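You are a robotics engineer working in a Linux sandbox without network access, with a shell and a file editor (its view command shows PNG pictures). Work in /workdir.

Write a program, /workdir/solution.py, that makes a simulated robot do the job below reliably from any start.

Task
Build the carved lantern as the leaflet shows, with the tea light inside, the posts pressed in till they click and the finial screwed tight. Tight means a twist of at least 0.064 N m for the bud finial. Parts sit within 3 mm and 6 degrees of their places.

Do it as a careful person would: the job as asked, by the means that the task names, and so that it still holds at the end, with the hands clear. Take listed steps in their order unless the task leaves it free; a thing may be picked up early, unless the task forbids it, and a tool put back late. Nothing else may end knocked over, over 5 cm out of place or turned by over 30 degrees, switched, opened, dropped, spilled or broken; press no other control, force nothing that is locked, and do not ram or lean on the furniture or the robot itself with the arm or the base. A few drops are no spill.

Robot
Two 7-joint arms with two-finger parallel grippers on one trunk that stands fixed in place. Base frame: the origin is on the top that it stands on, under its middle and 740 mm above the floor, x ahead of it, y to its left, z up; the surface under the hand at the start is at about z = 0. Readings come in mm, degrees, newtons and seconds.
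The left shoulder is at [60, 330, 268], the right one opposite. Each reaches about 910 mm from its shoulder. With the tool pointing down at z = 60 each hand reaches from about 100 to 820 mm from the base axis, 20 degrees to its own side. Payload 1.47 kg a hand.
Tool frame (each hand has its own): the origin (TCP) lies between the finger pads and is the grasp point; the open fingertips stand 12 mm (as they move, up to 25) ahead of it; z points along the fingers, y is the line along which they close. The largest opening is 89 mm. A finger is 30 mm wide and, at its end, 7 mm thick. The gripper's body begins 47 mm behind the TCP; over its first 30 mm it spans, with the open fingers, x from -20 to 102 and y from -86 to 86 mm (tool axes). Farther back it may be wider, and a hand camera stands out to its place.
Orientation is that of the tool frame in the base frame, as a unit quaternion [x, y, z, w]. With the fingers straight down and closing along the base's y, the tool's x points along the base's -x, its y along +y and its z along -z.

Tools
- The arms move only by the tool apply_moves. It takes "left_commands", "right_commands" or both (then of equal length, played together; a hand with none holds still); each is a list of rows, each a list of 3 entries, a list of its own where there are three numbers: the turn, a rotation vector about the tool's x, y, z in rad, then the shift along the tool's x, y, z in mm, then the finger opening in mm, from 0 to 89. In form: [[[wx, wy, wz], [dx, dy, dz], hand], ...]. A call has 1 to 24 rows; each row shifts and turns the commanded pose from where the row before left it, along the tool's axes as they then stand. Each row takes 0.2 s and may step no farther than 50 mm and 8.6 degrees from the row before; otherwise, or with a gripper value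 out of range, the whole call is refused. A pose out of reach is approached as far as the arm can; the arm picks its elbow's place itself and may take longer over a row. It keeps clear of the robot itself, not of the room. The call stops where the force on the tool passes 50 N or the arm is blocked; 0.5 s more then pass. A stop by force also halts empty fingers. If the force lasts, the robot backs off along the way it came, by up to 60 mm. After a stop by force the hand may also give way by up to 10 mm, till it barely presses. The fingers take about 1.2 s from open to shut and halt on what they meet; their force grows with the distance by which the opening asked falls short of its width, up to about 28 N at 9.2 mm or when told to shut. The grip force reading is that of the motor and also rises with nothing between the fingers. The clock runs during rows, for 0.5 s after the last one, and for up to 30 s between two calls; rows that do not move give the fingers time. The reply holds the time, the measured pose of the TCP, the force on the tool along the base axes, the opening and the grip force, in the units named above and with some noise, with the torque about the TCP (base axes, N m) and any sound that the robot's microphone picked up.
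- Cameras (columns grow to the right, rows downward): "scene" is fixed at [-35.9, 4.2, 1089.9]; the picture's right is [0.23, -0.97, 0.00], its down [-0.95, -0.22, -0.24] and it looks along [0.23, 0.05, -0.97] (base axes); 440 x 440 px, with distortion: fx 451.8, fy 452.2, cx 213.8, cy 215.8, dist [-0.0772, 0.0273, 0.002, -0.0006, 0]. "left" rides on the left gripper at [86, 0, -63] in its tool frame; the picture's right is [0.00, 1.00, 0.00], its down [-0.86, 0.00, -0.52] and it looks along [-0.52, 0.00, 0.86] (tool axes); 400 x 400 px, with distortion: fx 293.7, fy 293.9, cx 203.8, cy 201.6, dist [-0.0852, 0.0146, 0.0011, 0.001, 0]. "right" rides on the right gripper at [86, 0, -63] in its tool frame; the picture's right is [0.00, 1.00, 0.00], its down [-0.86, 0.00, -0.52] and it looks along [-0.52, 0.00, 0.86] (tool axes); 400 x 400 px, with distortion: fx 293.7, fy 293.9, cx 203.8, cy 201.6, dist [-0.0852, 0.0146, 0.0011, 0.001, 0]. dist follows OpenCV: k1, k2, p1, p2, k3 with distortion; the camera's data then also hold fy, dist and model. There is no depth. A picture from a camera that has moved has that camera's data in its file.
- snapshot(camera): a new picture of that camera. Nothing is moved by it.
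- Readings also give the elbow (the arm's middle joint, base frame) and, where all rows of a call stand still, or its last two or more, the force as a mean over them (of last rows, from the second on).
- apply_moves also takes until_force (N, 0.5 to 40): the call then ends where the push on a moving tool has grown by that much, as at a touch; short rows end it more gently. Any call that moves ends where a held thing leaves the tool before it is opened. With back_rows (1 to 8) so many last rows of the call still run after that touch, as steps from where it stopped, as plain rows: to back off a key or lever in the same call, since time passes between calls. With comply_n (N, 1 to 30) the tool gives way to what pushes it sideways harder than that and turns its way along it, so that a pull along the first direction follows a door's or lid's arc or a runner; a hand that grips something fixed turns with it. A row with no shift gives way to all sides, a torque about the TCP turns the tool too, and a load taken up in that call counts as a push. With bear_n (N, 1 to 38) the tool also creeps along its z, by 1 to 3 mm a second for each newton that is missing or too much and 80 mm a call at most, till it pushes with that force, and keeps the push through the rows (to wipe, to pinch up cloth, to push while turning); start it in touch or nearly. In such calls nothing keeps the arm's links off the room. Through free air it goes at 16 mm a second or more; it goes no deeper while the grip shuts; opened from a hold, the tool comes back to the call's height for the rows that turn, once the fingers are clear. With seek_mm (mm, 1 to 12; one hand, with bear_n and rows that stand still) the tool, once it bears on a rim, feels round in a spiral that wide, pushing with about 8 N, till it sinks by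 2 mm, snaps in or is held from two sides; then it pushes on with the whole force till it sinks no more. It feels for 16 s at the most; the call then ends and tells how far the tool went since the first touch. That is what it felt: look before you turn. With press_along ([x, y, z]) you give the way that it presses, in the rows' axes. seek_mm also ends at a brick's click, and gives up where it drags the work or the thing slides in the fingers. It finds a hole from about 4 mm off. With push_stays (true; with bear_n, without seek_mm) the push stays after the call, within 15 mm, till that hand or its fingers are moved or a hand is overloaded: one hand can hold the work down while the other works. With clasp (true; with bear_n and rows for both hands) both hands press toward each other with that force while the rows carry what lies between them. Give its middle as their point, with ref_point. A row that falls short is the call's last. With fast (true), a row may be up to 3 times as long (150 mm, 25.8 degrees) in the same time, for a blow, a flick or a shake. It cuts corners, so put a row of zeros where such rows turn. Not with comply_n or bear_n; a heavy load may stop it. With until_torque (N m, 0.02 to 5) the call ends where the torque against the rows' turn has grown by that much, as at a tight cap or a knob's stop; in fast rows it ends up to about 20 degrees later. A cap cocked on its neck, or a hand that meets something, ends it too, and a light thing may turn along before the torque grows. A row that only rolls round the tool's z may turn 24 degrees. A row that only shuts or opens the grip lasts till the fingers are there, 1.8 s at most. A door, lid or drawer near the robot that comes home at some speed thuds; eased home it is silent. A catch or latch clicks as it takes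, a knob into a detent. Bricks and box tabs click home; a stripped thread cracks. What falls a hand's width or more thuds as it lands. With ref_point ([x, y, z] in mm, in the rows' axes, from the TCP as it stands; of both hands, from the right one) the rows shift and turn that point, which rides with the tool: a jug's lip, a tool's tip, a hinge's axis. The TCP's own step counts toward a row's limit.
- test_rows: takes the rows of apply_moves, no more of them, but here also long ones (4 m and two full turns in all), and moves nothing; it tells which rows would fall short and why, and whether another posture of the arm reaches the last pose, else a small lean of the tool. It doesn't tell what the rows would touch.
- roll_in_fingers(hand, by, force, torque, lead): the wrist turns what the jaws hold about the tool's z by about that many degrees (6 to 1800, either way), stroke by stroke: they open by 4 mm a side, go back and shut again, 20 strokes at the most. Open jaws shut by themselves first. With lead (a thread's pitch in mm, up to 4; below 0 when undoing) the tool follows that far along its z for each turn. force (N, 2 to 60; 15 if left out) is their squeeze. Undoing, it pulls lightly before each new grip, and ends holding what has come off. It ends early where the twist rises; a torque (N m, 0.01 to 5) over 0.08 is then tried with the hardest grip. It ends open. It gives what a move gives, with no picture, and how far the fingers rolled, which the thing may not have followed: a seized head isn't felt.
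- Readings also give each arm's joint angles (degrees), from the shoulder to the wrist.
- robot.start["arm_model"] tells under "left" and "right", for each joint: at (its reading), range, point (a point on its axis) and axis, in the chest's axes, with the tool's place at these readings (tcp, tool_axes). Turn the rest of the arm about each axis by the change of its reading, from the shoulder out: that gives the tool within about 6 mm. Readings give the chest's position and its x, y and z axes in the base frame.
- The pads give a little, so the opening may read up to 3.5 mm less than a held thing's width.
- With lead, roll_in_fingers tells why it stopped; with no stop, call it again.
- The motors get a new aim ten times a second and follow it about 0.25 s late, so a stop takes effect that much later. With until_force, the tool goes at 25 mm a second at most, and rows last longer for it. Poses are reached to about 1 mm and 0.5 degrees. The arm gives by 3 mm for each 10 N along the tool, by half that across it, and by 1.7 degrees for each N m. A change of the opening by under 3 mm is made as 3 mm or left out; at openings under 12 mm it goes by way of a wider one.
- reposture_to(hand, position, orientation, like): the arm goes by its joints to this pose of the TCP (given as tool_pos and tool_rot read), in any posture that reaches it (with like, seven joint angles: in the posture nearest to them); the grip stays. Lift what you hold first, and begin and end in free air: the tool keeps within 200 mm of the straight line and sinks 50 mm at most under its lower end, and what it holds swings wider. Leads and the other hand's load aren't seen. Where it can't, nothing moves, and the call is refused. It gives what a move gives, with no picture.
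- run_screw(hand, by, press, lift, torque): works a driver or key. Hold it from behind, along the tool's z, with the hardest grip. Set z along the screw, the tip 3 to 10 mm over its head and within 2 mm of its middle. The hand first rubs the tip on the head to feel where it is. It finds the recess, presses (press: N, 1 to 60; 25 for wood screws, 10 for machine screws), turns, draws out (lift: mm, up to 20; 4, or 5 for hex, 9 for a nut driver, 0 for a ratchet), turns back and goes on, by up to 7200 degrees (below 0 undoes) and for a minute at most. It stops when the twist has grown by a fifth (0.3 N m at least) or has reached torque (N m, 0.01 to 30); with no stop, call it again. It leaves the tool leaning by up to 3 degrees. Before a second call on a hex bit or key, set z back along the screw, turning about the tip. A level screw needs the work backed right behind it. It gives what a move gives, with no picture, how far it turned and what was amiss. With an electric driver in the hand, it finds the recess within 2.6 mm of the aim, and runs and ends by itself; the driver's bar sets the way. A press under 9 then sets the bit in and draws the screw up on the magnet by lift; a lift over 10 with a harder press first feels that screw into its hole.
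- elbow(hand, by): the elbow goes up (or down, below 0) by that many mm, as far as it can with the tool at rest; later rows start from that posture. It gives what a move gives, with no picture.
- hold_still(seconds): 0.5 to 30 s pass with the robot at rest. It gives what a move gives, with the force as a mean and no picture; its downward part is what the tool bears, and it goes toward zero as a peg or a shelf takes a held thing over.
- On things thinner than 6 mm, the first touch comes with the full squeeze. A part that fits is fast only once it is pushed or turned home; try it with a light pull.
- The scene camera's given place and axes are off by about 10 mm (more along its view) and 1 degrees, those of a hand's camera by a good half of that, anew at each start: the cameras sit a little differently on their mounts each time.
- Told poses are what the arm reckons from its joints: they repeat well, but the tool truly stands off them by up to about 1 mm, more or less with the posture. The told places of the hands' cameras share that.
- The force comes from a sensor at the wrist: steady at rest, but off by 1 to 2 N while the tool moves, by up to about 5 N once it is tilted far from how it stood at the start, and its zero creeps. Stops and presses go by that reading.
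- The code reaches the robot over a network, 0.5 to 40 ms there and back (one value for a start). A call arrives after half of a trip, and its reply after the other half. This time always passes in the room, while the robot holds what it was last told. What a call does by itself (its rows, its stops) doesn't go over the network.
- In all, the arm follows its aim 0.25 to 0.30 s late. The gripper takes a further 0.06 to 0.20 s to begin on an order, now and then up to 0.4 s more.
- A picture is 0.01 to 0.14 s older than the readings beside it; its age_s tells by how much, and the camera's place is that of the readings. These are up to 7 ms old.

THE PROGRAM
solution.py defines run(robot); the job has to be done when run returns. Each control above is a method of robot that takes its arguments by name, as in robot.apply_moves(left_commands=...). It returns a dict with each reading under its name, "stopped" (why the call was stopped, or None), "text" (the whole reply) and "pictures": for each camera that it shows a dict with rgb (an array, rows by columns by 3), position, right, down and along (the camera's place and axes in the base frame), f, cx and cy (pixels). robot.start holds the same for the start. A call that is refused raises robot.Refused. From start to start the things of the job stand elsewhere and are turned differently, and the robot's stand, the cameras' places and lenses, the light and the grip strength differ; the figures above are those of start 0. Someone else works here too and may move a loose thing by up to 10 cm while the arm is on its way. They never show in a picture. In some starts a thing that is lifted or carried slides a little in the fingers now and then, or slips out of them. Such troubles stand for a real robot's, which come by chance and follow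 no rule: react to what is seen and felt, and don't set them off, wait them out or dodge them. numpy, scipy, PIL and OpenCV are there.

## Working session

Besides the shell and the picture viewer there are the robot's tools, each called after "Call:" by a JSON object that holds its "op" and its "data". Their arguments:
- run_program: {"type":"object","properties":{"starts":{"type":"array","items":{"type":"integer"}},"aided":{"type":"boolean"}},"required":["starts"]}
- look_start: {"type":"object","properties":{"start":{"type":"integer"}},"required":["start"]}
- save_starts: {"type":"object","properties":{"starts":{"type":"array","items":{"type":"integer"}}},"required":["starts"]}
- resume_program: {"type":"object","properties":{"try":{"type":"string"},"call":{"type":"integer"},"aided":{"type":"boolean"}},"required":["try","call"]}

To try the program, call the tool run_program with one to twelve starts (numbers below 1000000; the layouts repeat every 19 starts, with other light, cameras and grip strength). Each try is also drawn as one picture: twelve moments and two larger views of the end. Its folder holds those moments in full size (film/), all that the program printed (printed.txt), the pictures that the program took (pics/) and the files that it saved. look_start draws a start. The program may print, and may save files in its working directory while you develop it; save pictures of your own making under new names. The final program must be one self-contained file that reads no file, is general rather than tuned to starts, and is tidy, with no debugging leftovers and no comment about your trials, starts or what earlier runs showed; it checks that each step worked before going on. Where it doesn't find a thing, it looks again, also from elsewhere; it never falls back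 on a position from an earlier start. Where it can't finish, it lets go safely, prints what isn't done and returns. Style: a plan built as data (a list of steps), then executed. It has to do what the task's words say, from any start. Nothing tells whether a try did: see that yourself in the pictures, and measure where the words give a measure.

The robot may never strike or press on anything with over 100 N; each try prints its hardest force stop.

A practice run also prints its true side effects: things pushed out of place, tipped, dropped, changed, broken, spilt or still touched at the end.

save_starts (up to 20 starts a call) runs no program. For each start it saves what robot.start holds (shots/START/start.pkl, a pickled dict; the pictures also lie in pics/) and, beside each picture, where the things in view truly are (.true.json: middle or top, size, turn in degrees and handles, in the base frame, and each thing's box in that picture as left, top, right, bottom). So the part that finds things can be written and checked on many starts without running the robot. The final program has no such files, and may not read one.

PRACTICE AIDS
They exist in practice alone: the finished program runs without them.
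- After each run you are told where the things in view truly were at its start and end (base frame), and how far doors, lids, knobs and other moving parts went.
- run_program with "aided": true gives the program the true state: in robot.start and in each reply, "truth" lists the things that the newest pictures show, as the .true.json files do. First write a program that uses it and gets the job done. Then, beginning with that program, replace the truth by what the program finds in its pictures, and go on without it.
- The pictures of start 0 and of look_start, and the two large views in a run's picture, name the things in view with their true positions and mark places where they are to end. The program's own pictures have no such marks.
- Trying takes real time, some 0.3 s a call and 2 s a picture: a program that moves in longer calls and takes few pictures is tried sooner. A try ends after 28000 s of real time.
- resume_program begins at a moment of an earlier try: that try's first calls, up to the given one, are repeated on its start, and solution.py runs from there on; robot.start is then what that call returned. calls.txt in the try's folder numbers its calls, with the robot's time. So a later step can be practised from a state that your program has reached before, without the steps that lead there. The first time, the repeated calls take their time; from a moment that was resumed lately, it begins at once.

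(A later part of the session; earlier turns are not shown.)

```bash
cd /workdir; cat src/a_head.py src/b_shapes.py src/c_view.py
```

```text
"""Build the carved lantern: cup, tea light, posts, panels, top frame, roof and finial.

Lengths are in mm, angles in degrees, forces in N. A pose is a 4 x 4 matrix.
"""
import functools
import itertools
import math
from collections import namedtuple

import cv2
import numpy as np
from scipy.optimize import least_squares
from scipy.spatial import ConvexHull
from scipy.spatial.transform import Rotation


class Failed(Exception):
    """A step did not work."""


# ---------------------------------------------------------------- poses

def pose(position=(0, 0, 0), turn=(0, 0, 0)):
    """The pose with that position and rotation vector."""
    out = np.eye(4)
    out[:3, :3] = Rotation.from_rotvec(np.array(turn, float), degrees=True).as_matrix()
    out[:3, 3] = position
    return out


def at(x=0.0, y=0.0, z=0.0, yaw=0.0):
    return pose((x, y, z), (0, 0, yaw))


def pitched(angle):
    return pose(turn=(0, angle, 0))


def placed(frame, position):
    """The same orientation at another position."""
    out = frame.copy()
    out[:3, 3] = position
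    return out


def carry(frame, points):
    return np.asarray(points, float) @ frame[:3, :3].T + frame[:3, 3]


def coords(frame):
    """Position and rotation vector of a pose, as six numbers."""
    return np.r_[frame[:3, 3], Rotation.from_matrix(frame[:3, :3]).as_rotvec(degrees=True)]


def yaw_of(frame):
    return math.degrees(math.atan2(frame[1, 0], frame[0, 0]))


def lean_of(frame):
    return math.degrees(math.acos(np.clip(frame[2, 2], -1, 1)))


def wrap(angle, period=360.0):
    return (angle + period / 2) % period - period / 2


def unit(vectors):
    return vectors / np.maximum(np.linalg.norm(vectors, axis=-1, keepdims=True), 1e-9)


def steps(limit, step):
    """Evenly spaced values from -limit to limit."""
    count = int(round(limit / step))
    return np.arange(-count, count + 1) * step


inv = np.linalg.inv
norm = np.linalg.norm
DOWN = pitched(180)


# ---------------------------------------------------------------- shapes of the parts

# edges: rows of point, tangent, the two faces' normals and a flag for a sharp crease.
# solids: convex bodies, each as rows of plane equations.
Shape = namedtuple("Shape", "edges solids")


def joined(*shapes):
    return Shape(np.vstack([s.edges for s in shapes]), [b for s in shapes for b in s.solids])


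def moved(shape, frame):
    turn = frame[:3, :3].T
    e = shape.edges
    edges = np.c_[carry(frame, e[:, :3]), e[:, 3:6] @ turn, e[:, 6:9] @ turn, e[:, 9:12] @ turn, e[:, 12]]
    back = inv(frame)
    return Shape(edges, [planes @ back for planes in shape.solids])


def fourfold(shape):
    return joined(*[moved(shape, at(yaw=90 * k)) for k in range(4)])


def solid(points):
    """A convex body that hides what is behind it and has no edges of its own."""
    planes = ConvexHull(np.reshape(points, (-1, 3))).equations
    return Shape(np.zeros((0, 13)), [np.unique(planes.round(5), axis=0)])


def block(xs, ys, zs):
    return solid(list(itertools.product(xs, ys, zs)))


def edge_samples(start, end, first, second, spacing):
    count = max(1, int(round(norm(end - start) / spacing)))
    along = (np.arange(count)[:, None] + 0.5) / count
    tail = np.r_[unit(end - start), first, second, first @ second < 0.6]
    return np.c_[start + along * (end - start), np.tile(tail, (count, 1))]


def loft(rings, spacing=4.0, convex=True):
    """The body through anticlockwise rings of corners, listed from the bottom up."""
    rings = np.array(rings, float)
    ahead = np.roll(rings, -1, axis=1)
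    faces = unit(np.cross(ahead[1:] - rings[:-1], rings[1:] - ahead[:-1]))
    cap = np.tile([0.0, 0.0, 1.0], (1, rings.shape[1], 1))
    layers = np.concatenate([-cap, faces, cap])
    edges = []
    for k, i in np.ndindex(rings.shape[:2]):
        edges.append(edge_samples(rings[k, i], ahead[k, i], layers[k, i], layers[k + 1, i], spacing))
        if k + 1 < len(rings):
            edges.append(edge_samples(rings[k, i], rings[k + 1, i], faces[k, i - 1], faces[k, i], spacing))
    return Shape(np.vstack(edges), solid(rings).solids if convex else [])


def oblong(half_x, half_y, z):
    return [(half_x, half_y, z), (-half_x, half_y, z), (-half_x, -half_y, z), (half_x, -half_y, z)]


def circle(radius, z, count=24):
    turns = np.arange(count) * 2 * np.pi / count
    return np.c_[radius * np.cos(turns), radius * np.sin(turns), np.full(count, z)]


def squared(*profile, spacing=4.0):
    return loft([oblong(half, half, z) for half, z in profile], spacing)


def turned(*profile, count=24):
    return loft([circle(radius, z, count) for radius, z in profile], 2.5)


def opening(ring, spacing=2.5):
    """The rim of a hole in a level face."""
    ring = np.array(ring, float)
    up = np.array([0.0, 0.0, 1.0])
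    edges = [edge_samples(a, b, up, unit(np.cross(up, b - a)), spacing)
             for a, b in zip(ring, np.roll(ring, -1, axis=0))]
    return Shape(np.vstack(edges), [])


PITCH = 46.0            # from the lantern's middle to a post's axis, along either side
BASE_TOP = 26.0
TENON = 16.0
SHOULDER = 124.0        # above a post's foot
POST_LENGTH = 135.0
PANEL_HEIGHT = 106.0
FRAME_TOP = 14.0
SPIGOT = 7.5
NECK_FOOT, NECK_TOP, STUD_TOP = 45.0, 65.5, 77.0
RACK_TOP = 22.0
RACK_SLOTS = (-78.0, -26.0, 26.0, 78.0)


def post_shape():
    corner = [(11, 3.5), (11, 11), (3.5, 11), (3.5, 6), (-3.5, 6)]
    outline = np.vstack([carry(at(yaw=90 * k), [(x, y, 0) for x, y in corner]) for k in range(4)])
    body = loft([outline + (0, 0, TENON), outline + (0, 0, SHOULDER)], convex=False)
    level = np.abs(body.edges[:, 5]) < 0.5
    outer = np.abs(body.edges[:, :2]).max(axis=1) > 10
    ends = loft([outline + (0, 0, TENON), outline + (0, 0, SHOULDER)], 1.8, convex=False).edges
    edges = np.vstack([body.edges[outer & ~level], ends[np.abs(ends[:, 5]) < 0.5]])
    return joined(Shape(edges, []), fourfold(block((3.5, 11), (3.5, 11), (TENON, SHOULDER))),
                  block((-6, 6), (-6, 6), (0, SHOULDER)),
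                  turned((5, SHOULDER), (5, POST_LENGTH - 4), (3.3, POST_LENGTH), count=16))


def panel_shape():
    """Its faces look along x."""
    top = PANEL_HEIGHT
    rings = [oblong(3, half, z) for half, z in ((36, 0), (39, 3), (39, top - 3), (36, top))]
    coarse, fine = loft(rings, 3.5), loft(rings, 0.8).edges
    return joined(coarse, Shape(fine[np.abs(fine[:, 3]) > 0.9], []))


MORTISES = fourfold(moved(opening(oblong(6.15, 6.15, BASE_TOP), 1.8), at(PITCH, PITCH)))
BASE = joined(squared((65, 0), (65, 23), (62, BASE_TOP), spacing=7), MORTISES)
FRAME = joined(loft([oblong(61, 61, 0), oblong(61, 61, FRAME_TOP)], convex=False),
               opening(oblong(31.5, 31.5, FRAME_TOP)), fourfold(block((31.5, 61), (-61, 61), (0, FRAME_TOP))),
               fourfold(moved(opening(circle(5.3, FRAME_TOP, 16)), at(PITCH, PITCH))))
STUD = turned((3, NECK_TOP), (3, STUD_TOP - 1.5), (2, STUD_TOP), count=16)
ROOF = joined(squared((71.3, SPIGOT), (71.3, 13)), solid([oblong(62, 62, 13), oblong(12, 12, NECK_FOOT - 2)]),
              turned((11.8, NECK_FOOT), (11.8, NECK_TOP)), STUD)
CUP = joined(turned((24, 0), (24, 18), count=36), opening(circle(19.7, 18, 36)))
LIGHT = joined(turned((19, 0), (19, 20), count=36), turned((2, 20), (3.5, 26), (0.5, 37), count=12))
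FINIAL = joined(turned((12, 0), (12, 14)),
                turned((12.8, 14), (14.5, 19), (14.5, 25), (12, 32), (7.9, 38), (0.5, 45)))
POST = post_shape()
PANEL = panel_shape()
POST_RACK = loft([oblong(104, 18, 0), oblong(104, 18, RACK_TOP)])
PANEL_RACK = loft([oblong(104, 47, 0), oblong(104, 47, RACK_TOP)])


def fingertip(width):
    """How far the fingertips stand ahead of the tool's origin at that opening."""
    return float(np.interp(width, (0, 22, 38, 50, 70, 89), (24.7, 25.3, 24.4, 22.8, 18.4, 12.3)))


def finger_shape(width):
    tip, half = fingertip(width), width / 2
    finger = joined(block((-16, 16), (half - 0.3, half + 10), (tip - 62, tip + 1)),
                    block((-19, 19), (half + 5, half + 34), (-60, tip - 30)))
    return joined(finger, moved(finger, at(yaw=180)))


def cloud(xs, ys, zs, spacing=9.0):
    """Points on the surface of a box."""
    axes = [np.linspace(low, high, 1 + math.ceil(abs(high - low) / spacing)) for low, high in (xs, ys, zs)]
    points = np.array(list(itertools.product(*axes)))
    return points[((points == points.min(axis=0)) | (points == points.max(axis=0))).any(axis=1)]


# The wrist's centre lies this far behind the tool's origin and this far off its axis, toward the shoulder.
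WRIST_BACK, WRIST_ASIDE = 247.0, 76.0
WRIST = np.vstack([cloud((-45, 45), (-80, 80), (-45, 50), 18), cloud((-116, -45), (-44, 44), (-45, 50), 18)])
PALM = np.vstack([circle(39, -z, 20) for z in range(77, 200, 15)]
                 + [cloud((66, 102), (-16, 16), (-82, -47)), cloud((-20, 20), (-38, 38), (-77, -47))])


@functools.cache
def hand_points(width):
    """Points on the outside of the hand, in the tool frame."""
    tip, half = fingertip(width), width / 2
    finger = np.vstack([cloud((-15, 15), (half, half + 8), (tip - 40, tip)),
                        cloud((-8, 8), (half + 8, half + 13), (tip - 40, tip - 14)),
                        cloud((-19, 19), (half + 4, half + 18), (-77, tip - 38)),
                        cloud((-11, 11), (half + 18, half + 28), (tip - 52, tip - 44)),
                        cloud((-13, 13), (half + 18, half + 42), (-77, tip - 52))])
    return np.vstack([finger, finger * (1, -1, 1), PALM])

# ---------------------------------------------------------------- pictures and model fitting

# The hand camera's nominal pose in the tool frame.
MOUNT = placed(pitched(-31.06) @ at(yaw=90), (86, 0, -63))


class View:
    """A picture of a hand camera, with the pose of the tool that it rode on."""

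    def __init__(self, picture, hand):
        self.rgb = np.asarray(picture["rgb"], np.float32)
        self.focal = np.array([picture["f"], picture["fy"]])
        self.middle = np.array([picture["cx"], picture["cy"]])
        self.dist = np.asarray(picture["dist"], float)
        told = np.eye(4)
        told[:3, :3] = Rotation.from_matrix(
            np.column_stack([picture["right"], picture["down"], picture["along"]])).as_matrix()
        self.hand = hand
        self.tool = placed(told @ inv(MOUNT), hand.tool[:3, 3])
        self.fingers = moved(finger_shape(hand.width), self.tool).solids
        smooth = cv2.GaussianBlur(self.rgb, (0, 0), 1.0)
        scale = 8 * (cv2.GaussianBlur(self.rgb.mean(axis=2), (0, 0), 2.5) + 25)[..., None]
        gx, gy = cv2.Sobel(smooth, -1, 1, 0) / scale, cv2.Sobel(smooth, -1, 0, 1) / scale
        self.tensor = np.stack([(gx * gx).sum(2), 2 * (gx * gy).sum(2), (gy * gy).sum(2)], axis=-1)

    @property
    def camera(self):
        return self.tool @ self.hand.mount

    @property
    def eye(self):
        return self.camera[:3, 3]

    def project(self, points):
        local = (points - self.eye) @ self.camera[:3, :3]
        depth = np.maximum(local[..., 2], 1e-3)
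        x, y = np.clip(local[..., 0] / depth, -1.5, 1.5), np.clip(local[..., 1] / depth, -1.5, 1.5)
        k1, k2, p1, p2, k3 = self.dist
        r2 = x * x + y * y
        radial = 1 + r2 * (k1 + r2 * (k2 + r2 * k3))
        bent = [x * radial + 2 * p1 * x * y + p2 * (r2 + 2 * x * x),
                y * radial + 2 * p2 * x * y + p1 * (r2 + 2 * y * y)]
        return np.stack(bent, axis=-1) * self.focal + self.middle

    def on_level(self, pixels, z):
        """Where the rays through these pixels meet the level z."""
        matrix = np.array([[self.focal[0], 0, self.middle[0]], [0, self.focal[1], self.middle[1]], [0, 0, 1]])
        flat = cv2.undistortPoints(np.reshape(pixels, (-1, 1, 2)).astype(float), matrix, self.dist)[:, 0]
        rays = np.c_[flat, np.ones(len(flat))] @ self.camera[:3, :3].T
        return self.eye + rays * ((z - self.eye[2]) / rays[:, 2:])

    def inside(self, pixels, margin=4):
        size = np.array(self.rgb.shape[1::-1])
        return ((pixels > margin) & (pixels < size - 1 - margin)).all(axis=-1)

    def hidden(self, points, solids, grow=0.0):
        """Which of the points lie behind one of the solids, grown by that much."""
        rays = self.eye - points
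        out = np.zeros(len(points), bool)
        for planes in solids:
            gap = points @ planes[:, :3].T + planes[:, 3] - grow
            rate = rays @ planes[:, :3].T
            cross = -gap / np.where(np.abs(rate) < 1e-9, 1e-9, rate)
            enter = np.where(rate < 0, cross, 0).max(axis=1).clip(min=0)
            out |= enter < np.where(rate >= 0, cross, 1).min(axis=1).clip(max=1)
        return out

    def visible(self, shape, frame, others):
        """The edge samples of the shape that show at that pose."""
        world = moved(shape, frame)
        e = world.edges
        rays = unit(self.eye - e[:, :3])
        first, second = (e[:, 6:9] * rays).sum(1), (e[:, 9:12] * rays).sum(1)
        keep = (first * second < 0) | ((e[:, 12] > 0) & (np.minimum(first, second) > 0.12))
        keep &= self.inside(self.project(e[:, :3])) & (np.abs((e[:, 3:6] * rays).sum(1)) < 0.985)
        index = np.flatnonzero(keep)
        points = e[index, :3]
        lost = self.hidden(points, world.solids, -0.2) | self.hidden(points, self.fingers)
        lost |= self.hidden(points + 2 * rays[index], others, 0.6)
        return shape.edges[index[~lost]]

    def traces(self, edges, frames):
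        """Pixels and picture normals of edge samples, for one pose or a stack of them."""
        turn = np.swapaxes(frames[..., :3, :3], -1, -2)
        points = edges[:, :3] @ turn + frames[..., None, :3, 3]
        pixels = self.project(points)
        along = unit(self.project(points + edges[:, 3:6] @ turn) - pixels)
        return pixels, np.stack([-along[..., 1], along[..., 0]], axis=-1)

    def support(self, edges, frames):
        """How well the picture's edges agree with the samples, summed for each pose."""
        pixels, normals = self.traces(edges, frames)
        cells = np.clip(np.rint(pixels).astype(int), 0, np.array(self.rgb.shape[1::-1]) - 1)
        xx, xy, yy = np.moveaxis(self.tensor[cells[..., 1], cells[..., 0]], -1, 0)
        nx, ny = normals[..., 0], normals[..., 1]
        across = np.maximum(xx * nx * nx + xy * nx * ny + yy * ny * ny, 0)
        strength = np.sqrt(across) - np.sqrt(np.maximum(xx + yy - across, 0))
        return (np.tanh(strength.clip(min=0) / 0.1) * self.inside(pixels)).sum(axis=-1)

    def nearest_edges(self, pixels, normals, span):
        """Offset along each normal to the picture's edge, and that edge's contrast."""
        offsets = steps(span + 1.5, 0.5)
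        tangents = normals[:, ::-1] * (1, -1)
        profile = 0
        for side in (-0.8, 0.0, 0.8):
            spots = (pixels + side * tangents)[:, None] + offsets[:, None] * normals[:, None]
            profile += cv2.remap(self.rgb, spots.astype(np.float32), None, cv2.INTER_CUBIC,
                                 borderMode=cv2.BORDER_REPLICATE) / 3
        slope = norm(profile[:, 3:] - profile[:, :-3], axis=2)
        places = (offsets[3:] + offsets[:-3])[1:-1] / 2
        before, here, after = slope[:, :-2], slope[:, 1:-1], slope[:, 2:]
        peaks = here * (here >= before) * (here > after)
        best = (peaks * np.exp(-0.5 * (places / (0.7 * span)) ** 2)).argmax(axis=1)
        pick = np.arange(len(best)), best
        bend = np.minimum(before[pick] - 2 * here[pick] + after[pick], -1e-6)
        shift = places[best] + 0.5 * np.clip(0.5 * (before[pick] - after[pick]) / bend, -0.5, 0.5)
        return shift, peaks[pick] / (profile.mean(axis=(1, 2)) + 25)


# score: the share of the visible edge samples that the pictures confirm; count: how many those are.
Fit = namedtuple("Fit", "pose score count information")
INDEPENDENT_SAMPLES = 25        # neighbouring samples err alike, so more than these add nothing


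def nudges(grid, pivot):
    """A stack of small motions about the pivot: all combinations of the six coordinates' values."""
    values = np.array(list(itertools.product(*[np.atleast_1d(v) for v in grid])), float)
    out = np.tile(np.eye(4), (len(values), 1, 1))
    out[:, :3, :3] = Rotation.from_rotvec(values[:, 3:], degrees=True).as_matrix()
    out[:, :3, 3] = values[:, :3] + pivot - out[:, :3, :3] @ np.asarray(pivot, float)
    return out


def search(views, shape, frame, grid, others=(), pivot=(0, 0, 0)):
    """The pose on a grid round this one at which the shape's edges show best."""
    frames = frame @ nudges(grid, pivot)
    total = np.zeros(len(frames))
    for view in views:
        edges = view.visible(shape, frame, others)
        edges = edges[::1 + len(edges) // 220]
        for start in range(0, len(frames), 1000):
            total[start:start + 1000] += view.support(edges, frames[start:start + 1000])
    return frames[total.argmax()] if total.any() else frame


def refine(views, shape, frame, slack, others=(), pivot=(0, 0, 0), prior=None):
    """Fit the shape's edges to the pictures. slack: how far each coordinate may be off the prior."""
    slack = np.array(slack, float)
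    free = np.flatnonzero(slack)
    centre = pose(pivot)
    start = (frame if prior is None else prior) @ centre
    state = coords(inv(start) @ frame @ centre)
    state[slack == 0] = 0

    def current(values):
        return start @ pose(values[:3], values[3:]) @ inv(centre)

    good, information = np.zeros(0, bool), np.zeros((len(free), len(free)))
    for span in (4.0, 3.0, 2.0, 1.5):
        gaps, slopes, contrasts = [], [], []
        now = current(state)
        probes = [current(state + 0.01 * np.eye(6)[k]) for k in free]
        for view in views:
            edges = view.visible(shape, now, others)
            if len(edges):
                pixels, normals = view.traces(edges, now)
                gap, contrast = view.nearest_edges(pixels, normals, span)
                shifts = [view.project(carry(probe, edges[:, :3])) - pixels for probe in probes]
                slopes.append(np.column_stack([(shift * normals).sum(1) / 0.01 for shift in shifts]))
                gaps.append(gap)
                contrasts.append(contrast)
        if not gaps:
            break
        gap, slope, contrast = np.concatenate(gaps), np.vstack(slopes), np.concatenate(contrasts)
        trust = np.clip((contrast - 0.04) / 0.16, 0, 1)
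        trust *= 2 * min(1.0, INDEPENDENT_SAMPLES / max(trust.sum(), 1.0))
        change = np.zeros(len(free))
        for width in span * np.array([0.8, 0.5, 0.35, 0.25, 0.25]):
            weight = trust / (1 + ((gap - slope @ change) / width) ** 2) ** 2
            information = slope.T @ (slope * weight[:, None])
            change = np.linalg.solve(information + np.diag(slack[free] ** -2.0),
                                     slope.T @ (weight * gap) - state[free] / slack[free] ** 2)
        state[free] += change
        good = (np.abs(gap - slope @ change) < 0.8) & (contrast > 0.08)
    return Fit(current(state), good.mean() if len(good) else 0.0, int(good.sum()), information)


def follow(views, shape, frame, slack, grid, others=()):
    """Fit a shape that has most likely stayed where it was, but may have moved as far as the grid reaches."""
    stayed = refine(views, shape, frame, slack, others)
    loose = [limit if np.ndim(values) == 0 else 3.0 for limit, values in zip(slack, grid)]
    shifted = refine(views, shape, search(views, shape, frame, grid, others), loose, others)
    margin = min(0.15, 0.03 + 0.03 * norm(coords(inv(stayed.pose) @ shifted.pose)))
    print("   follow", coords(inv(frame) @ stayed.pose), round(stayed.score, 2), stayed.count, "|", coords(inv(frame) @ shifted.pose), round(shifted.score, 2), shifted.count, "SHIFT" * bool(shifted.score > stayed.score + margin))  # dev
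    return shifted if shifted.score > stayed.score + margin else stayed
```

```bash
cd /workdir; cat src/d_hand.py src/e_find.py
```

```text
# ---------------------------------------------------------------- the hands

def twist_and_swing(tool):
    """A tool's orientation as its yaw and the rotation vector by which it then leans."""
    upright = tool @ DOWN
    _, _, z, w = Rotation.from_matrix(upright[:3, :3]).as_quat()
    yaw = wrap(math.degrees(2 * math.atan2(z, w)))
    return yaw, coords(at(yaw=-yaw) @ upright)[3:]


def tool_at(position, yaw, pitch=0.0, roll=0.0):
    """A tool pointing down; at yaw 0 its camera is on the -x side, and a pitch above 0 lifts the camera."""
    return placed(at(yaw=yaw) @ pose(turn=(roll, pitch, 0)) @ DOWN, position)


SHOULDER_HEIGHT = 268.0
FOLDED, STRETCH = 140.0, 635.0      # how near to the shoulder and how far from it the wrist's centre may be


class Hand:
    """One arm with its gripper and camera."""

    def __init__(self, robot, readings, side):
        self.robot, self.readings, self.side = robot, readings, side
        self.sign = 1 if side == "left" else -1
        self.shoulder = np.array([60.0, 330.0 * self.sign])
        self.mount = MOUNT
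        self.opening = 89.0
        self.aim = self.tool
        self.heard = ""
        self.load = None                # the thing that it holds
        self.hold = None                # the grip by which it took that thing
        self.held = None                # that thing's pose in the tool frame

    def read(self, name):
        return np.array(self.readings[f"{self.side}_{name}"], float)

    @property
    def tool(self):
        return pose(self.read("tool_pos"), Rotation.from_quat(self.read("tool_rot")).as_rotvec(degrees=True))

    @property
    def width(self):
        return float(self.read("gripper_width"))

    def call(self, control, **arguments):
        reply = getattr(self.robot, control)(**arguments)
        self.readings.update(reply)
        self.heard += " ".join(line for line in reply["text"].splitlines() if line.startswith("heard"))
        return reply

    def look(self):
        return View(self.robot.snapshot(camera=self.side)["pictures"][self.side], self)

    def wrist(self, tool):
        """The pose of the wrist's centre, with x toward the shoulder."""
        x, y, _ = carry(inv(tool), (*self.shoulder, SHOULDER_HEIGHT))
        return tool @ at(yaw=math.degrees(math.atan2(y, x))) @ at(WRIST_ASIDE, 0, -WRIST_BACK)

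    def stretch(self, tool):
        return norm(self.wrist(tool)[:3, 3] - (*self.shoulder, SHOULDER_HEIGHT))

    def drawn_in(self, tool):
        """The pose, brought nearer to the shoulder as far as is needed to reach it."""
        inward = pose((*(4 * unit(self.shoulder - tool[:2, 3])), 0))
        for _ in range(60):
            if self.stretch(tool) <= STRETCH:
                break
            tool = inward @ tool
        return tool

    def body(self, tool, opening):
        """Points on the hand and the wrist."""
        return np.vstack([carry(tool, hand_points(round(opening))), carry(self.wrist(tool), WRIST)])

    def outline(self, tool):
        """Points on the hand, the wrist and the load."""
        if self.load is None:
            return self.body(tool, self.opening)
        return np.vstack([self.body(tool, self.width), carry(tool @ self.held, self.load.shape.edges[::3, :3])])

    def polar(self, tool):
        """Distance and bearing from the shoulder, and the wrist's turn from 'camera outward'."""
        offset = tool[:2, 3] - self.shoulder
        bearing = math.degrees(math.atan2(offset[1], offset[0]))
        return norm(offset), bearing, wrap(twist_and_swing(tool)[0] - bearing + 180)

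    def rows(self, poses):
        moves = [coords(inv(a) @ b) for a, b in zip([self.aim] + poses, poses)]
        return [[np.radians(m[3:]).tolist(), m[:3].tolist(), float(self.opening)] for m in moves]

    def play(self, poses, **options):
        """Run through the poses. Returns why the arm stopped, or None."""
        for first in range(0, len(poses), 24):
            part, start = poses[first:first + 24], self.aim
            stopped = self.call("apply_moves", **{self.side + "_commands": self.rows(part)}, **options)["stopped"]
            self.aim = part[-1]
            if stopped:
                way = unit(self.aim[:3, 3] - start[:3, 3])
                along = placed(self.aim, start[:3, 3] + way * (way @ (self.tool[:3, 3] - start[:3, 3])))
                off = coords(inv(along) @ self.tool)
                self.aim = along if norm(off[:3]) < 3 and norm(off[3:]) < 2 else self.tool
                return stopped
        return None

    def move(self, poses):
        """Run through the poses in free air, and check that the tool got there."""
        stopped = self.play(poses)
        off = coords(inv(self.aim) @ self.tool)
        if stopped or norm(off[:3]) > 4 or norm(off[3:]) > 3:
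            self.aim = self.tool
            raise Failed(f"the {self.side} hand did not get to where it was sent ({stopped or 'out of reach'})")
        self.aim = self.aim @ pose(0.35 * off[:3], 0.35 * off[3:])

    def straight(self, goal, step=40.0, start=None):
        start = self.aim if start is None else start
        turn = coords(inv(start) @ goal)[3:]
        shift = goal[:3, 3] - start[:3, 3]
        count = max(1, math.ceil(norm(shift) / step), math.ceil(norm(turn) / 8))
        return [placed(start @ pose(turn=turn * k / count), start[:3, 3] + shift * k / count)
                for k in range(1, count + 1)]

    def arc(self, goal, start=None):
        """Poses on a way round the shoulder that keeps the wrist off the ends of its range."""
        start = self.aim if start is None else start
        ends = np.array([np.r_[self.polar(t), t[2, 3], twist_and_swing(t)[1]] for t in (start, goal)])
        wrist = self.sign * self.read("joint angles")[6]
        if abs(ends[0, 2]) > 140 and abs(wrist) > 100:
            ends[0, 2] = wrist + wrap(ends[0, 2] - wrist)
        for count in itertools.count(1):
            poses = []
            for radius, bearing, twist, z, *swing in np.linspace(*ends, count + 1):
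                spot = at(*self.shoulder, z, bearing) @ at(radius)
                poses.append(self.drawn_in(spot @ at(yaw=twist - 180) @ pose(turn=swing) @ DOWN))
            moves = np.array([coords(inv(a) @ b) for a, b in zip(poses, poses[1:])])
            if norm(moves[:, :3], axis=1).max() < 42 and norm(moves[:, 3:], axis=1).max() < 8.3:
                return poses[1:]

    def route(self, goal, height, start=None):
        """Poses that go up to the height, across, and down to the goal."""
        start = self.aim if start is None else start
        up, over = (self.drawn_in(placed(end, (*end[:2, 3], max(height, end[2, 3])))) for end in (start, goal))
        poses = self.straight(up, start=start) if up[2, 3] > start[2, 3] + 1 else []
        poses += self.arc(over, up)
        return poses + (self.straight(goal, start=over) if norm(over - goal) > 0.5 else [])

    def reaches(self, poses):
        """Whether the arm can run through the poses."""
        if self.stretch(poses[-1]) > STRETCH:
            return False
        few = poses[::-math.ceil(len(poses) / 24)][::-1]
        return "fall short" not in self.robot.test_rows(**{self.side + "_commands": self.rows(few)})["text"]

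    def go(self, goal, height):
        self.move(self.route(goal, height))

    def line(self, goal, step=40.0):
        self.move(self.straight(goal, step))

    def lifted(self, by):
        return at(z=by) @ self.aim

    def grip(self, width):
        self.opening = width
        self.play([self.aim])

    def lower(self, by, force, step=2.0):
        """Go down by that much, or until the push has grown by the force. Returns whether it touched."""
        return self.play(self.straight(self.lifted(-by), step), until_force=force) is not None

    def bear(self, force, **options):
        """Creep downward until the tool pushes with that force."""
        self.play([self.aim] * 4, bear_n=force, press_along=(-self.aim[2, :3]).tolist(), **options)
        self.aim = self.tool if options else self.lifted(self.tool[2, 3] - self.aim[2, 3])

    def twist(self):
        """The torque on the resting tool about the vertical."""
        self.call("hold_still", seconds=1.0)
        return self.read("ft_torque")[2]

    def facing(self, target, yaw, pitch, distance, aside=(0.0, 0.0)):
        """The tool's pose from which the camera sees the target at that distance."""
        tool = tool_at((0, 0, 0), yaw, pitch)
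        return placed(tool, np.asarray(target, float) - carry(tool @ self.mount, (*aside, distance)))

    def outward(self, position):
        """The yaw at which the camera is on the side away from the shoulder."""
        return self.polar(pose(position))[1] + 180



# ---------------------------------------------------------------- finding things on the table

# Colours as log(red / green), log(blue / green) and log(green), each less that of the table.
REDWOOD, DARK_WOOD, PALE_WOOD = (0.55, -0.07, 0.0), (0.34, 0.07, -0.35), (0.29, -0.12, 0.3)
BRASS, GILT, WAX = (0.36, -0.92, 0.1), (0.37, -0.6, 0.4), (0.12, 0.12, 0.85)
MAT = (0.37, 0.35, 0.55)
COLOUR_SPREAD = (0.1, 0.16, 0.45)
TABLE_CHROMA = (-0.05, -0.23)

LEAFLET_SECTION = ((0, 0), (134, 268), (200, 268), (200, 0))      # x from its foot, and z
CLUTTER_HEIGHT = 28.0

CELL = 3.0
CELLS = np.stack(np.meshgrid(np.arange(30, 720, CELL), steps(690, CELL), indexing="ij"), axis=-1)


class Thing:
    """Something on the table. pose is None while its place is unknown."""

    def __init__(self, name, shape, colour=None, symmetry=90, rests=(np.eye(4),)):
        self.name, self.shape, self.colour = name, shape, colour
        self.symmetry = symmetry        # the turn about its axis after which it looks the same; 0 if round
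        self.rests = rests              # the ways in which it can lie on the table
        self.pose = None
        self.rack = None                # the rack that it stands in
        self.seat = None                # its pose on the base, once it is part of the lantern


def overhead(view, z):
    """The colours that the view shows at level z over the table's cells, and which cells it shows."""
    points = np.dstack([CELLS, np.full(CELLS.shape[:2], z)])
    pixels = view.project(points).astype(np.float32)
    seen = view.inside(pixels)
    seen[seen] = ~view.hidden(points[seen], view.fingers, 2)
    red, green, blue = np.log(cv2.remap(cv2.blur(view.rgb, (2, 2)), pixels, None, cv2.INTER_LINEAR) + 6).T
    colours = np.stack([red - green, blue - green, green]).T
    table = np.r_[TABLE_CHROMA, 0]
    for radius in (0.17, 0.12, 0.08, 0.08):
        bare = seen & (norm(colours[..., :2] - table[:2], axis=2) < radius)
        table = np.median(colours[bare], axis=0) if bare.any() else table
    return colours - table, seen


def stencil(shape):
    """A filter that responds to a patch with the shape's outline."""
    outline = shape.edges[:, 1::-1] / CELL
    half = int(np.abs(outline).max()) + 6
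    inner = np.zeros((2 * half + 1,) * 2, np.uint8)
    cv2.fillConvexPoly(inner, cv2.convexHull(np.rint(16 * (outline + half)).astype(np.int32)), 1, shift=4)
    ring = cv2.dilate(inner, np.ones((9, 9))) - cv2.dilate(inner, np.ones((3, 3)))
    return (inner / inner.sum() - 0.7 * ring / ring.sum()).astype(np.float32)


def patches(view, thing, rest, allowed):
    """Poses at which a patch has the thing's colour and outline, each with its likeness."""
    shape = moved(thing.shape, rest)
    colours, seen = overhead(view, min(22.0, 0.8 * shape.edges[:, 2].max()))
    likeness = seen * np.exp(-0.5 * (((colours - thing.colour) / COLOUR_SPREAD) ** 2).sum(axis=2))
    if likeness.max() < 0.5:
        return
    period = thing.symmetry if lean_of(rest) < 1 else 360
    yaws = np.arange(0, max(1, min(period, 180)), 10)
    responses = np.stack([cv2.filter2D(likeness, -1, stencil(moved(shape, at(yaw=yaw)))) for yaw in yaws])
    best = responses.max(axis=0) * allowed
    for _ in range(3):
        cell = np.unravel_index(best.argmax(), best.shape)
        if best[cell] < 0.17:
            return
        for yaw in np.arange(yaws[responses[:, cell[0], cell[1]].argmax()], max(period, 1), 180):
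            yield at(*CELLS[cell], 0, yaw), best[cell]
        best = best * (norm(CELLS - CELLS[cell], axis=2) > 45)


def settle(views, shape, spot, others, reach, turn):
    """Fit a shape that stands level near the spot; it may be off by reach and by turn."""
    grid = (steps(reach, max(1.5, reach / 7)),) * 2 + (0, 0, 0, steps(turn, max(2, turn / 5)))
    spot = search(views, shape, spot, grid, others)
    return refine(views, shape, spot, (4, 4, 0, 0, 0, 4 if turn else 0), others)


def find(views, thing, others, allowed=True):
    """The pose at which the views agree best that the thing lies, or None."""
    poses, scores = [], []
    for view, rest in itertools.product(views, thing.rests):
        shape = moved(thing.shape, rest)
        for spot, likeness in patches(view, thing, rest, allowed):
            fit = settle([view], shape, spot, others, 12, 10 if thing.symmetry or lean_of(rest) else 0)
            shown = view.inside(view.project(carry(fit.pose, shape.edges[:, :3]))).mean()
            poses.append(fit.pose @ rest)
            scores.append(fit.score * shown * min(1.0, 0.4 + likeness) * (fit.count > 15))
    if max(scores, default=0) < 0.5:
        return None
    poses, scores = np.array(poses), np.array(scores)
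    alike = (norm(poses[:, None, :3, 3] - poses[:, :3, 3], axis=2) < 25) & (poses[:, :3, 2] @ poses[:, :3, 2].T > 0.9)
    votes = (alike @ scores ** 4 + scores ** 4) * (scores >= 0.5)
    print("find", thing.name, coords(poses[votes.argmax()]), scores[votes.argmax()].round(2), votes.max().round(2), (votes * ~alike[votes.argmax()]).max().round(2))  # dev
    return poses[votes.argmax()]


def share(views, test):
    """For each of the table's cells, the share of the views that show it in a colour which passes the test."""
    looks = [overhead(view, 0) for view in views]
    return sum(seen & test(colours) for colours, seen in looks) / np.maximum(sum(seen for _, seen in looks), 1)


def tinted(chroma, darkest, brightest):
    return lambda c: (norm(c[..., :2] - chroma, axis=2) < 0.2) & (darkest < c[..., 2]) & (c[..., 2] < brightest)


def scenery(views, known):
    """Bodies for what else is on the table, tents for leaflets and low blocks for the rest, and some bare spots."""
    bare = cv2.morphologyEx(np.uint8(share(views, tinted((0, 0), -9, 0.6)) > 0), cv2.MORPH_CLOSE, np.ones((3, 3)))
    roomy = CELL * cv2.distanceTransform(bare, cv2.DIST_L2, 3) > 50
    roomy &= (np.abs(CELLS[..., 0] - 340) < 190) & (np.abs(CELLS[..., 1]) < 560)
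    paper = share(views, tinted(WAX[:2], 0.35, 9))
    unknown = (bare == 0) & (share(views, tinted(MAT[:2], -9, 9)) == 0) & (np.abs(CELLS[..., 0] - 370) < 260)
    for planes, z in itertools.product(known, (10, 30)):
        unknown &= (CELLS @ planes[:, :2].T + z * planes[:, 2] + planes[:, 3]).max(axis=2) > 12
    count, labels = cv2.connectedComponents(cv2.morphologyEx(np.uint8(unknown), cv2.MORPH_OPEN, np.ones((3, 3))))
    bodies = []
    for blob in (labels == label for label in range(1, count)):
        if paper[blob].mean() > 0.4 and blob.sum() > 150:
            cells = CELLS[blob | (cv2.dilate(np.uint8(blob), np.ones((5, 13))) > 0) & (paper > 0.9)]
            (foot, right), (_, left) = cells.min(axis=0) - 2, cells.max(axis=0) + 2
            bodies += solid([(foot + x, y, z) for x, z in LEAFLET_SECTION for y in (right, left)]).solids
        elif blob.sum() > 14:
            cells = CELLS[cv2.dilate(np.uint8(blob), np.ones((5, 5))) > 0]
            bodies += solid([np.c_[cells, np.full(len(cells), z)] for z in (0, CLUTTER_HEIGHT)]).solids
    return bodies, list(CELLS[::10, ::10][roomy[::10, ::10]])
```

```bash
cd /workdir; cat src/f_calib.py src/g_bench.py
```

```text
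# ---------------------------------------------------------------- camera calibration

# Wrist turn, pitch, distance and the base's place off the picture's middle.
CALIBRATION_VIEWS = ((-110, 31, 250, (70, -45)), (-110, 0, 250, (-60, -30)), (-40, -8, 270, (0, 20)),
                     (-40, 31, 250, (-75, -50)), (40, 31, 250, (0, 50)), (40, 5, 250, (70, -50)),
                     (110, -8, 270, (0, -40)), (110, 31, 250, (-70, -45)))


def solve_mount(sightings, base):
    """The camera's pose on the tool and the base's pose that agree best with all sightings.

    A sighting holds the tool's pose, the base's pose in the camera's frame and that fit's information.
    """
    top = at(z=BASE_TOP)
    arm_error = np.diag(np.array([0.3, 0.3, 0.3, 0.08, 0.08, 0.08]) ** 2)
    whiten = [inv(np.linalg.cholesky(inv(information + 1e-3 * np.eye(6)) + arm_error))
              for _, _, information in sightings]

    def poses(values):
        return MOUNT @ pose(values[:3], values[3:6]), base @ at(values[6], values[7], 0, values[8])

    def misfit(values):
        mount, where = poses(values)
        gaps = [w @ coords(inv(tool @ mount @ seen @ top) @ where @ top)
                for w, (tool, seen, _) in zip(whiten, sightings)]
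        return np.r_[np.concatenate(gaps), values / np.array([6, 6, 6, 0.7, 0.7, 0.7, 30, 30, 10])]

    result = least_squares(misfit, np.zeros(9), loss="soft_l1", f_scale=2.0)
    return (*poses(result.x), np.abs(result.fun[:-9]).max())


def sight_base(view, base, others, reach):
    grid = (steps(reach, 1.5), steps(reach, 1.5), steps(reach / 2, 8), 0, 0, steps(reach / 4, 2))
    rough = search([view], BASE, base, grid, others)
    rough = refine([view], BASE, rough, (5, 5, 10, 1, 1, 3), others, (0, 0, BASE_TOP))
    fit = refine([view], joined(MORTISES, block((-65, 65), (-65, 65), (0, BASE_TOP))), rough.pose,
                 (5, 5, 10, 3, 3, 3), others, (0, 0, BASE_TOP))
    if rough.score > 0.55 and fit.score > 0.7 and fit.count > 60:
        return view.tool, inv(view.camera) @ fit.pose, fit.information
    return None


def calibrate(hand, base, others):
    """Find the camera's true place on the hand from views of the bare base. Returns the base's pose."""
    sightings, worst = [], 0.0
    views = CALIBRATION_VIEWS[::1 if hand.polar(hand.aim)[2] < 0 else -1]
    for twist, pitch, distance, aside in views:
        middle = carry(base, (0, 0, BASE_TOP))
        tool = hand.facing(middle, hand.outward(middle) + twist, pitch, distance, aside)
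        while tool[2, 3] < 180:
            distance += 10
            tool = hand.facing(middle, hand.outward(middle) + twist, pitch, distance, aside)
        if not hand.reaches(hand.route(tool, 180)):
            continue
        hand.go(tool, 180)
        sighting = sight_base(hand.look(), base, others, 8 if len(sightings) > 2 else 20)
        if sighting:
            sightings.append(sighting)
            hand.mount, base, worst = solve_mount(sightings, base)
        print("calib", hand.side, bool(sighting), coords(inv(MOUNT) @ hand.mount), coords(base), worst)  # dev
    if len(sightings) < 5 or worst > 6:
        raise Failed(f"the {hand.side} camera could not be calibrated")
    return base



# ---------------------------------------------------------------- the table with all that is on it

SURVEY_SPOTS = ((200, 10, 50), (400, 90, 0), (400, 360, 0), (260, 520, 0))      # x, y and wrist turn, left hand
OTHER_SPOTS = ((300, 0, -40), (480, 220, 40), (230, 210, -40), (480, 480, -40), (130, 560, 0))
SURVEY_HEIGHT = 470.0
HIGH = 330.0            # a tool at this height passes over everything

POLE = joined(turned((55, 0), (55, 40), count=12), block((-50, 55), (-35, 35), (0, 85)),
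              turned((26, 0), (26, 1200), count=12))
COLUMNS = [moved(turned((58, 0), (58, 330), count=12), at(60, y)) for y in (330, -330)]
FIXTURES = joined(POLE, *COLUMNS).solids


def racked(rack, part, z):
    return joined(rack, *[moved(part, at(slot, 0, z)) for slot in RACK_SLOTS])


class Bench:
    """The hands, the things of the job and what is known of their places."""

    def __init__(self, robot):
        readings = dict(robot.start)
        self.hands = [Hand(robot, readings, side) for side in ("left", "right")]
        self.busy = min(self.hands, key=lambda hand: hand.sign * hand.aim[1, 3])
        self.base = Thing("base", joined(BASE, opening(circle(24.5, BASE_TOP, 36))), REDWOOD)
        self.base.seat = np.eye(4)
        self.cup = Thing("cup", CUP, BRASS, 0)
        self.light = Thing("tea light", LIGHT, WAX, 0)
        self.frame = Thing("top frame", FRAME, REDWOOD)
        self.roof = Thing("roof", ROOF, DARK_WOOD)
        self.finial = Thing("finial", FINIAL, GILT, 0, (pose((22.5, 0, 14.5), (0, -90, 0)), np.eye(4)))
        self.posts = [Thing("post", POST, REDWOOD) for _ in RACK_SLOTS]
        self.panels = [Thing("panel", PANEL, PALE_WOOD, 180) for _ in RACK_SLOTS]
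        self.post_rack = Thing("post rack", racked(POST_RACK, POST, 6), PALE_WOOD, 180)
        self.panel_rack = Thing("panel rack", racked(PANEL_RACK, PANEL, 4), PALE_WOOD, 180)
        self.racks = self.post_rack, self.panel_rack
        self.lantern = [self.base]      # the parts that are put together, in their order
        self.things = [self.base, self.frame, self.roof, self.panel_rack, self.post_rack, self.cup, self.light,
                       self.finial, *self.posts, *self.panels]
        self.scenery = []               # bodies for whatever else is on the table
        self.spots = []                 # places where something can be set down

    def solids(self, *but):
        """The bodies of all things whose places are known, but those named."""
        return [body for thing in self.things if thing.pose is not None and thing not in but
                for body in moved(thing.shape, thing.pose).solids]

    def park(self, hand):
        spot = (250, 560 * hand.sign, HIGH)
        if norm(hand.aim[:3, 3] - spot) > 10:
            hand.go(tool_at(spot, hand.outward(spot)), HIGH)

    def use(self, hand):
        """Make room for this hand."""
        self.park(self.hands[hand is self.hands[0]])
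        self.busy = hand

    def look_down(self, hand, spot, twist=0.0):
        """A picture straight down on a spot of the table, in a list that is empty if the hand can't get there."""
        tool = hand.facing((*spot, 0), hand.outward((*spot, 0)) + twist * hand.sign, 31, SURVEY_HEIGHT)
        self.use(hand)
        if not hand.reaches(hand.route(tool, HIGH + 100 * bool(hand.load))):
            return []
        hand.go(tool, HIGH + 100 * bool(hand.load))
        return [hand.look()]

    def overview(self, spots):
        """Pictures of the whole table, by each hand on its own side."""
        views = []
        for hand in sorted(self.hands, key=lambda h: h is not self.busy):
            for x, y, twist in spots[::-1 if hand.sign * hand.aim[1, 3] > 400 else 1]:
                views += self.look_down(hand, (x, y * hand.sign), twist)
        return views

    def lookouts(self, spot=None):
        """Sets of pictures in which to look for something: first above the spot, then all over the table."""
        if spot is not None:
            hand = min(self.hands, key=lambda h: abs(norm(h.shoulder - spot) - 330) + 1000 * bool(h.load))
            yield self.look_down(hand, spot, -50) + self.look_down(hand, spot, 50)
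        for spots in SURVEY_SPOTS, OTHER_SPOTS:
            yield self.overview(spots)

    def locate(self, thing, spot=None):
        """Find a loose thing anew, beginning at the spot."""
        thing.pose = None
        for views in self.lookouts(spot):
            thing.pose = find(views, thing, self.solids())
            if thing.pose is not None:
                return
        raise Failed(f"the {thing.name} is nowhere to be seen")

    def locate_lantern(self):
        """Find the lantern anew, near where it stood."""
        parts = self.lantern
        shape = joined(*[moved(part.shape, part.seat) for part in parts])
        for views in self.lookouts(self.base.pose[:2, 3]):
            views = sorted(views, key=lambda view: norm(view.eye - self.base.pose[:3, 3]))[:2]
            others = self.solids(*parts)
            spot = search(views[:1], shape, self.base.pose, (steps(114, 3), steps(114, 3), 0, 0, 0, steps(45, 3)), others)
            fit = settle(views, shape, spot, others, 4, 4)
            print("lantern", coords(fit.pose), fit.score, fit.count)  # dev
            if fit.score > 0.5:
                for part in parts:
                    part.pose = fit.pose @ part.seat
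                return
        raise Failed("the lantern is nowhere to be seen")

    def find_all(self, things, views, lookouts):
        """Find the things in the views, adding more views for as long as one of them is missing."""
        for more in itertools.chain([[]], lookouts):
            views += more
            for thing in things:
                thing.pose = find(views, thing, self.solids(thing))
            missing = [thing.name for thing in things if thing.pose is None]
            if not missing:
                return
        raise Failed(f"the {missing[0]} is nowhere to be seen")

    def survey(self):
        """Find the base, calibrate both cameras on it, and find everything else."""
        views, lookouts = [], self.lookouts()
        for thing in self.things:
            thing.pose = None
        self.find_all([self.base], views, lookouts)
        for rack in self.racks:
            rack.pose = find(views, rack, ())
        for hand in sorted(self.hands, key=lambda h: h is not self.busy):
            self.use(hand)
            self.base.pose = calibrate(hand, self.base.pose, self.solids(self.base))
        self.find_all([self.frame, self.roof, *self.racks, self.cup, self.light, self.finial], views, lookouts)
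        for rack, shape, parts, z in ((self.post_rack, POST_RACK, self.posts, 6),
                                      (self.panel_rack, PANEL_RACK, self.panels, 4)):
            rack.pose = settle(views, rack.shape, rack.pose, self.solids(rack), 3, 2).pose
            rack.shape = shape
            for part, slot in zip(parts, RACK_SLOTS):
                part.pose, part.rack = rack.pose @ at(slot, 0, z), rack
        self.scenery, self.spots = scenery(views, self.solids() + FIXTURES)
```

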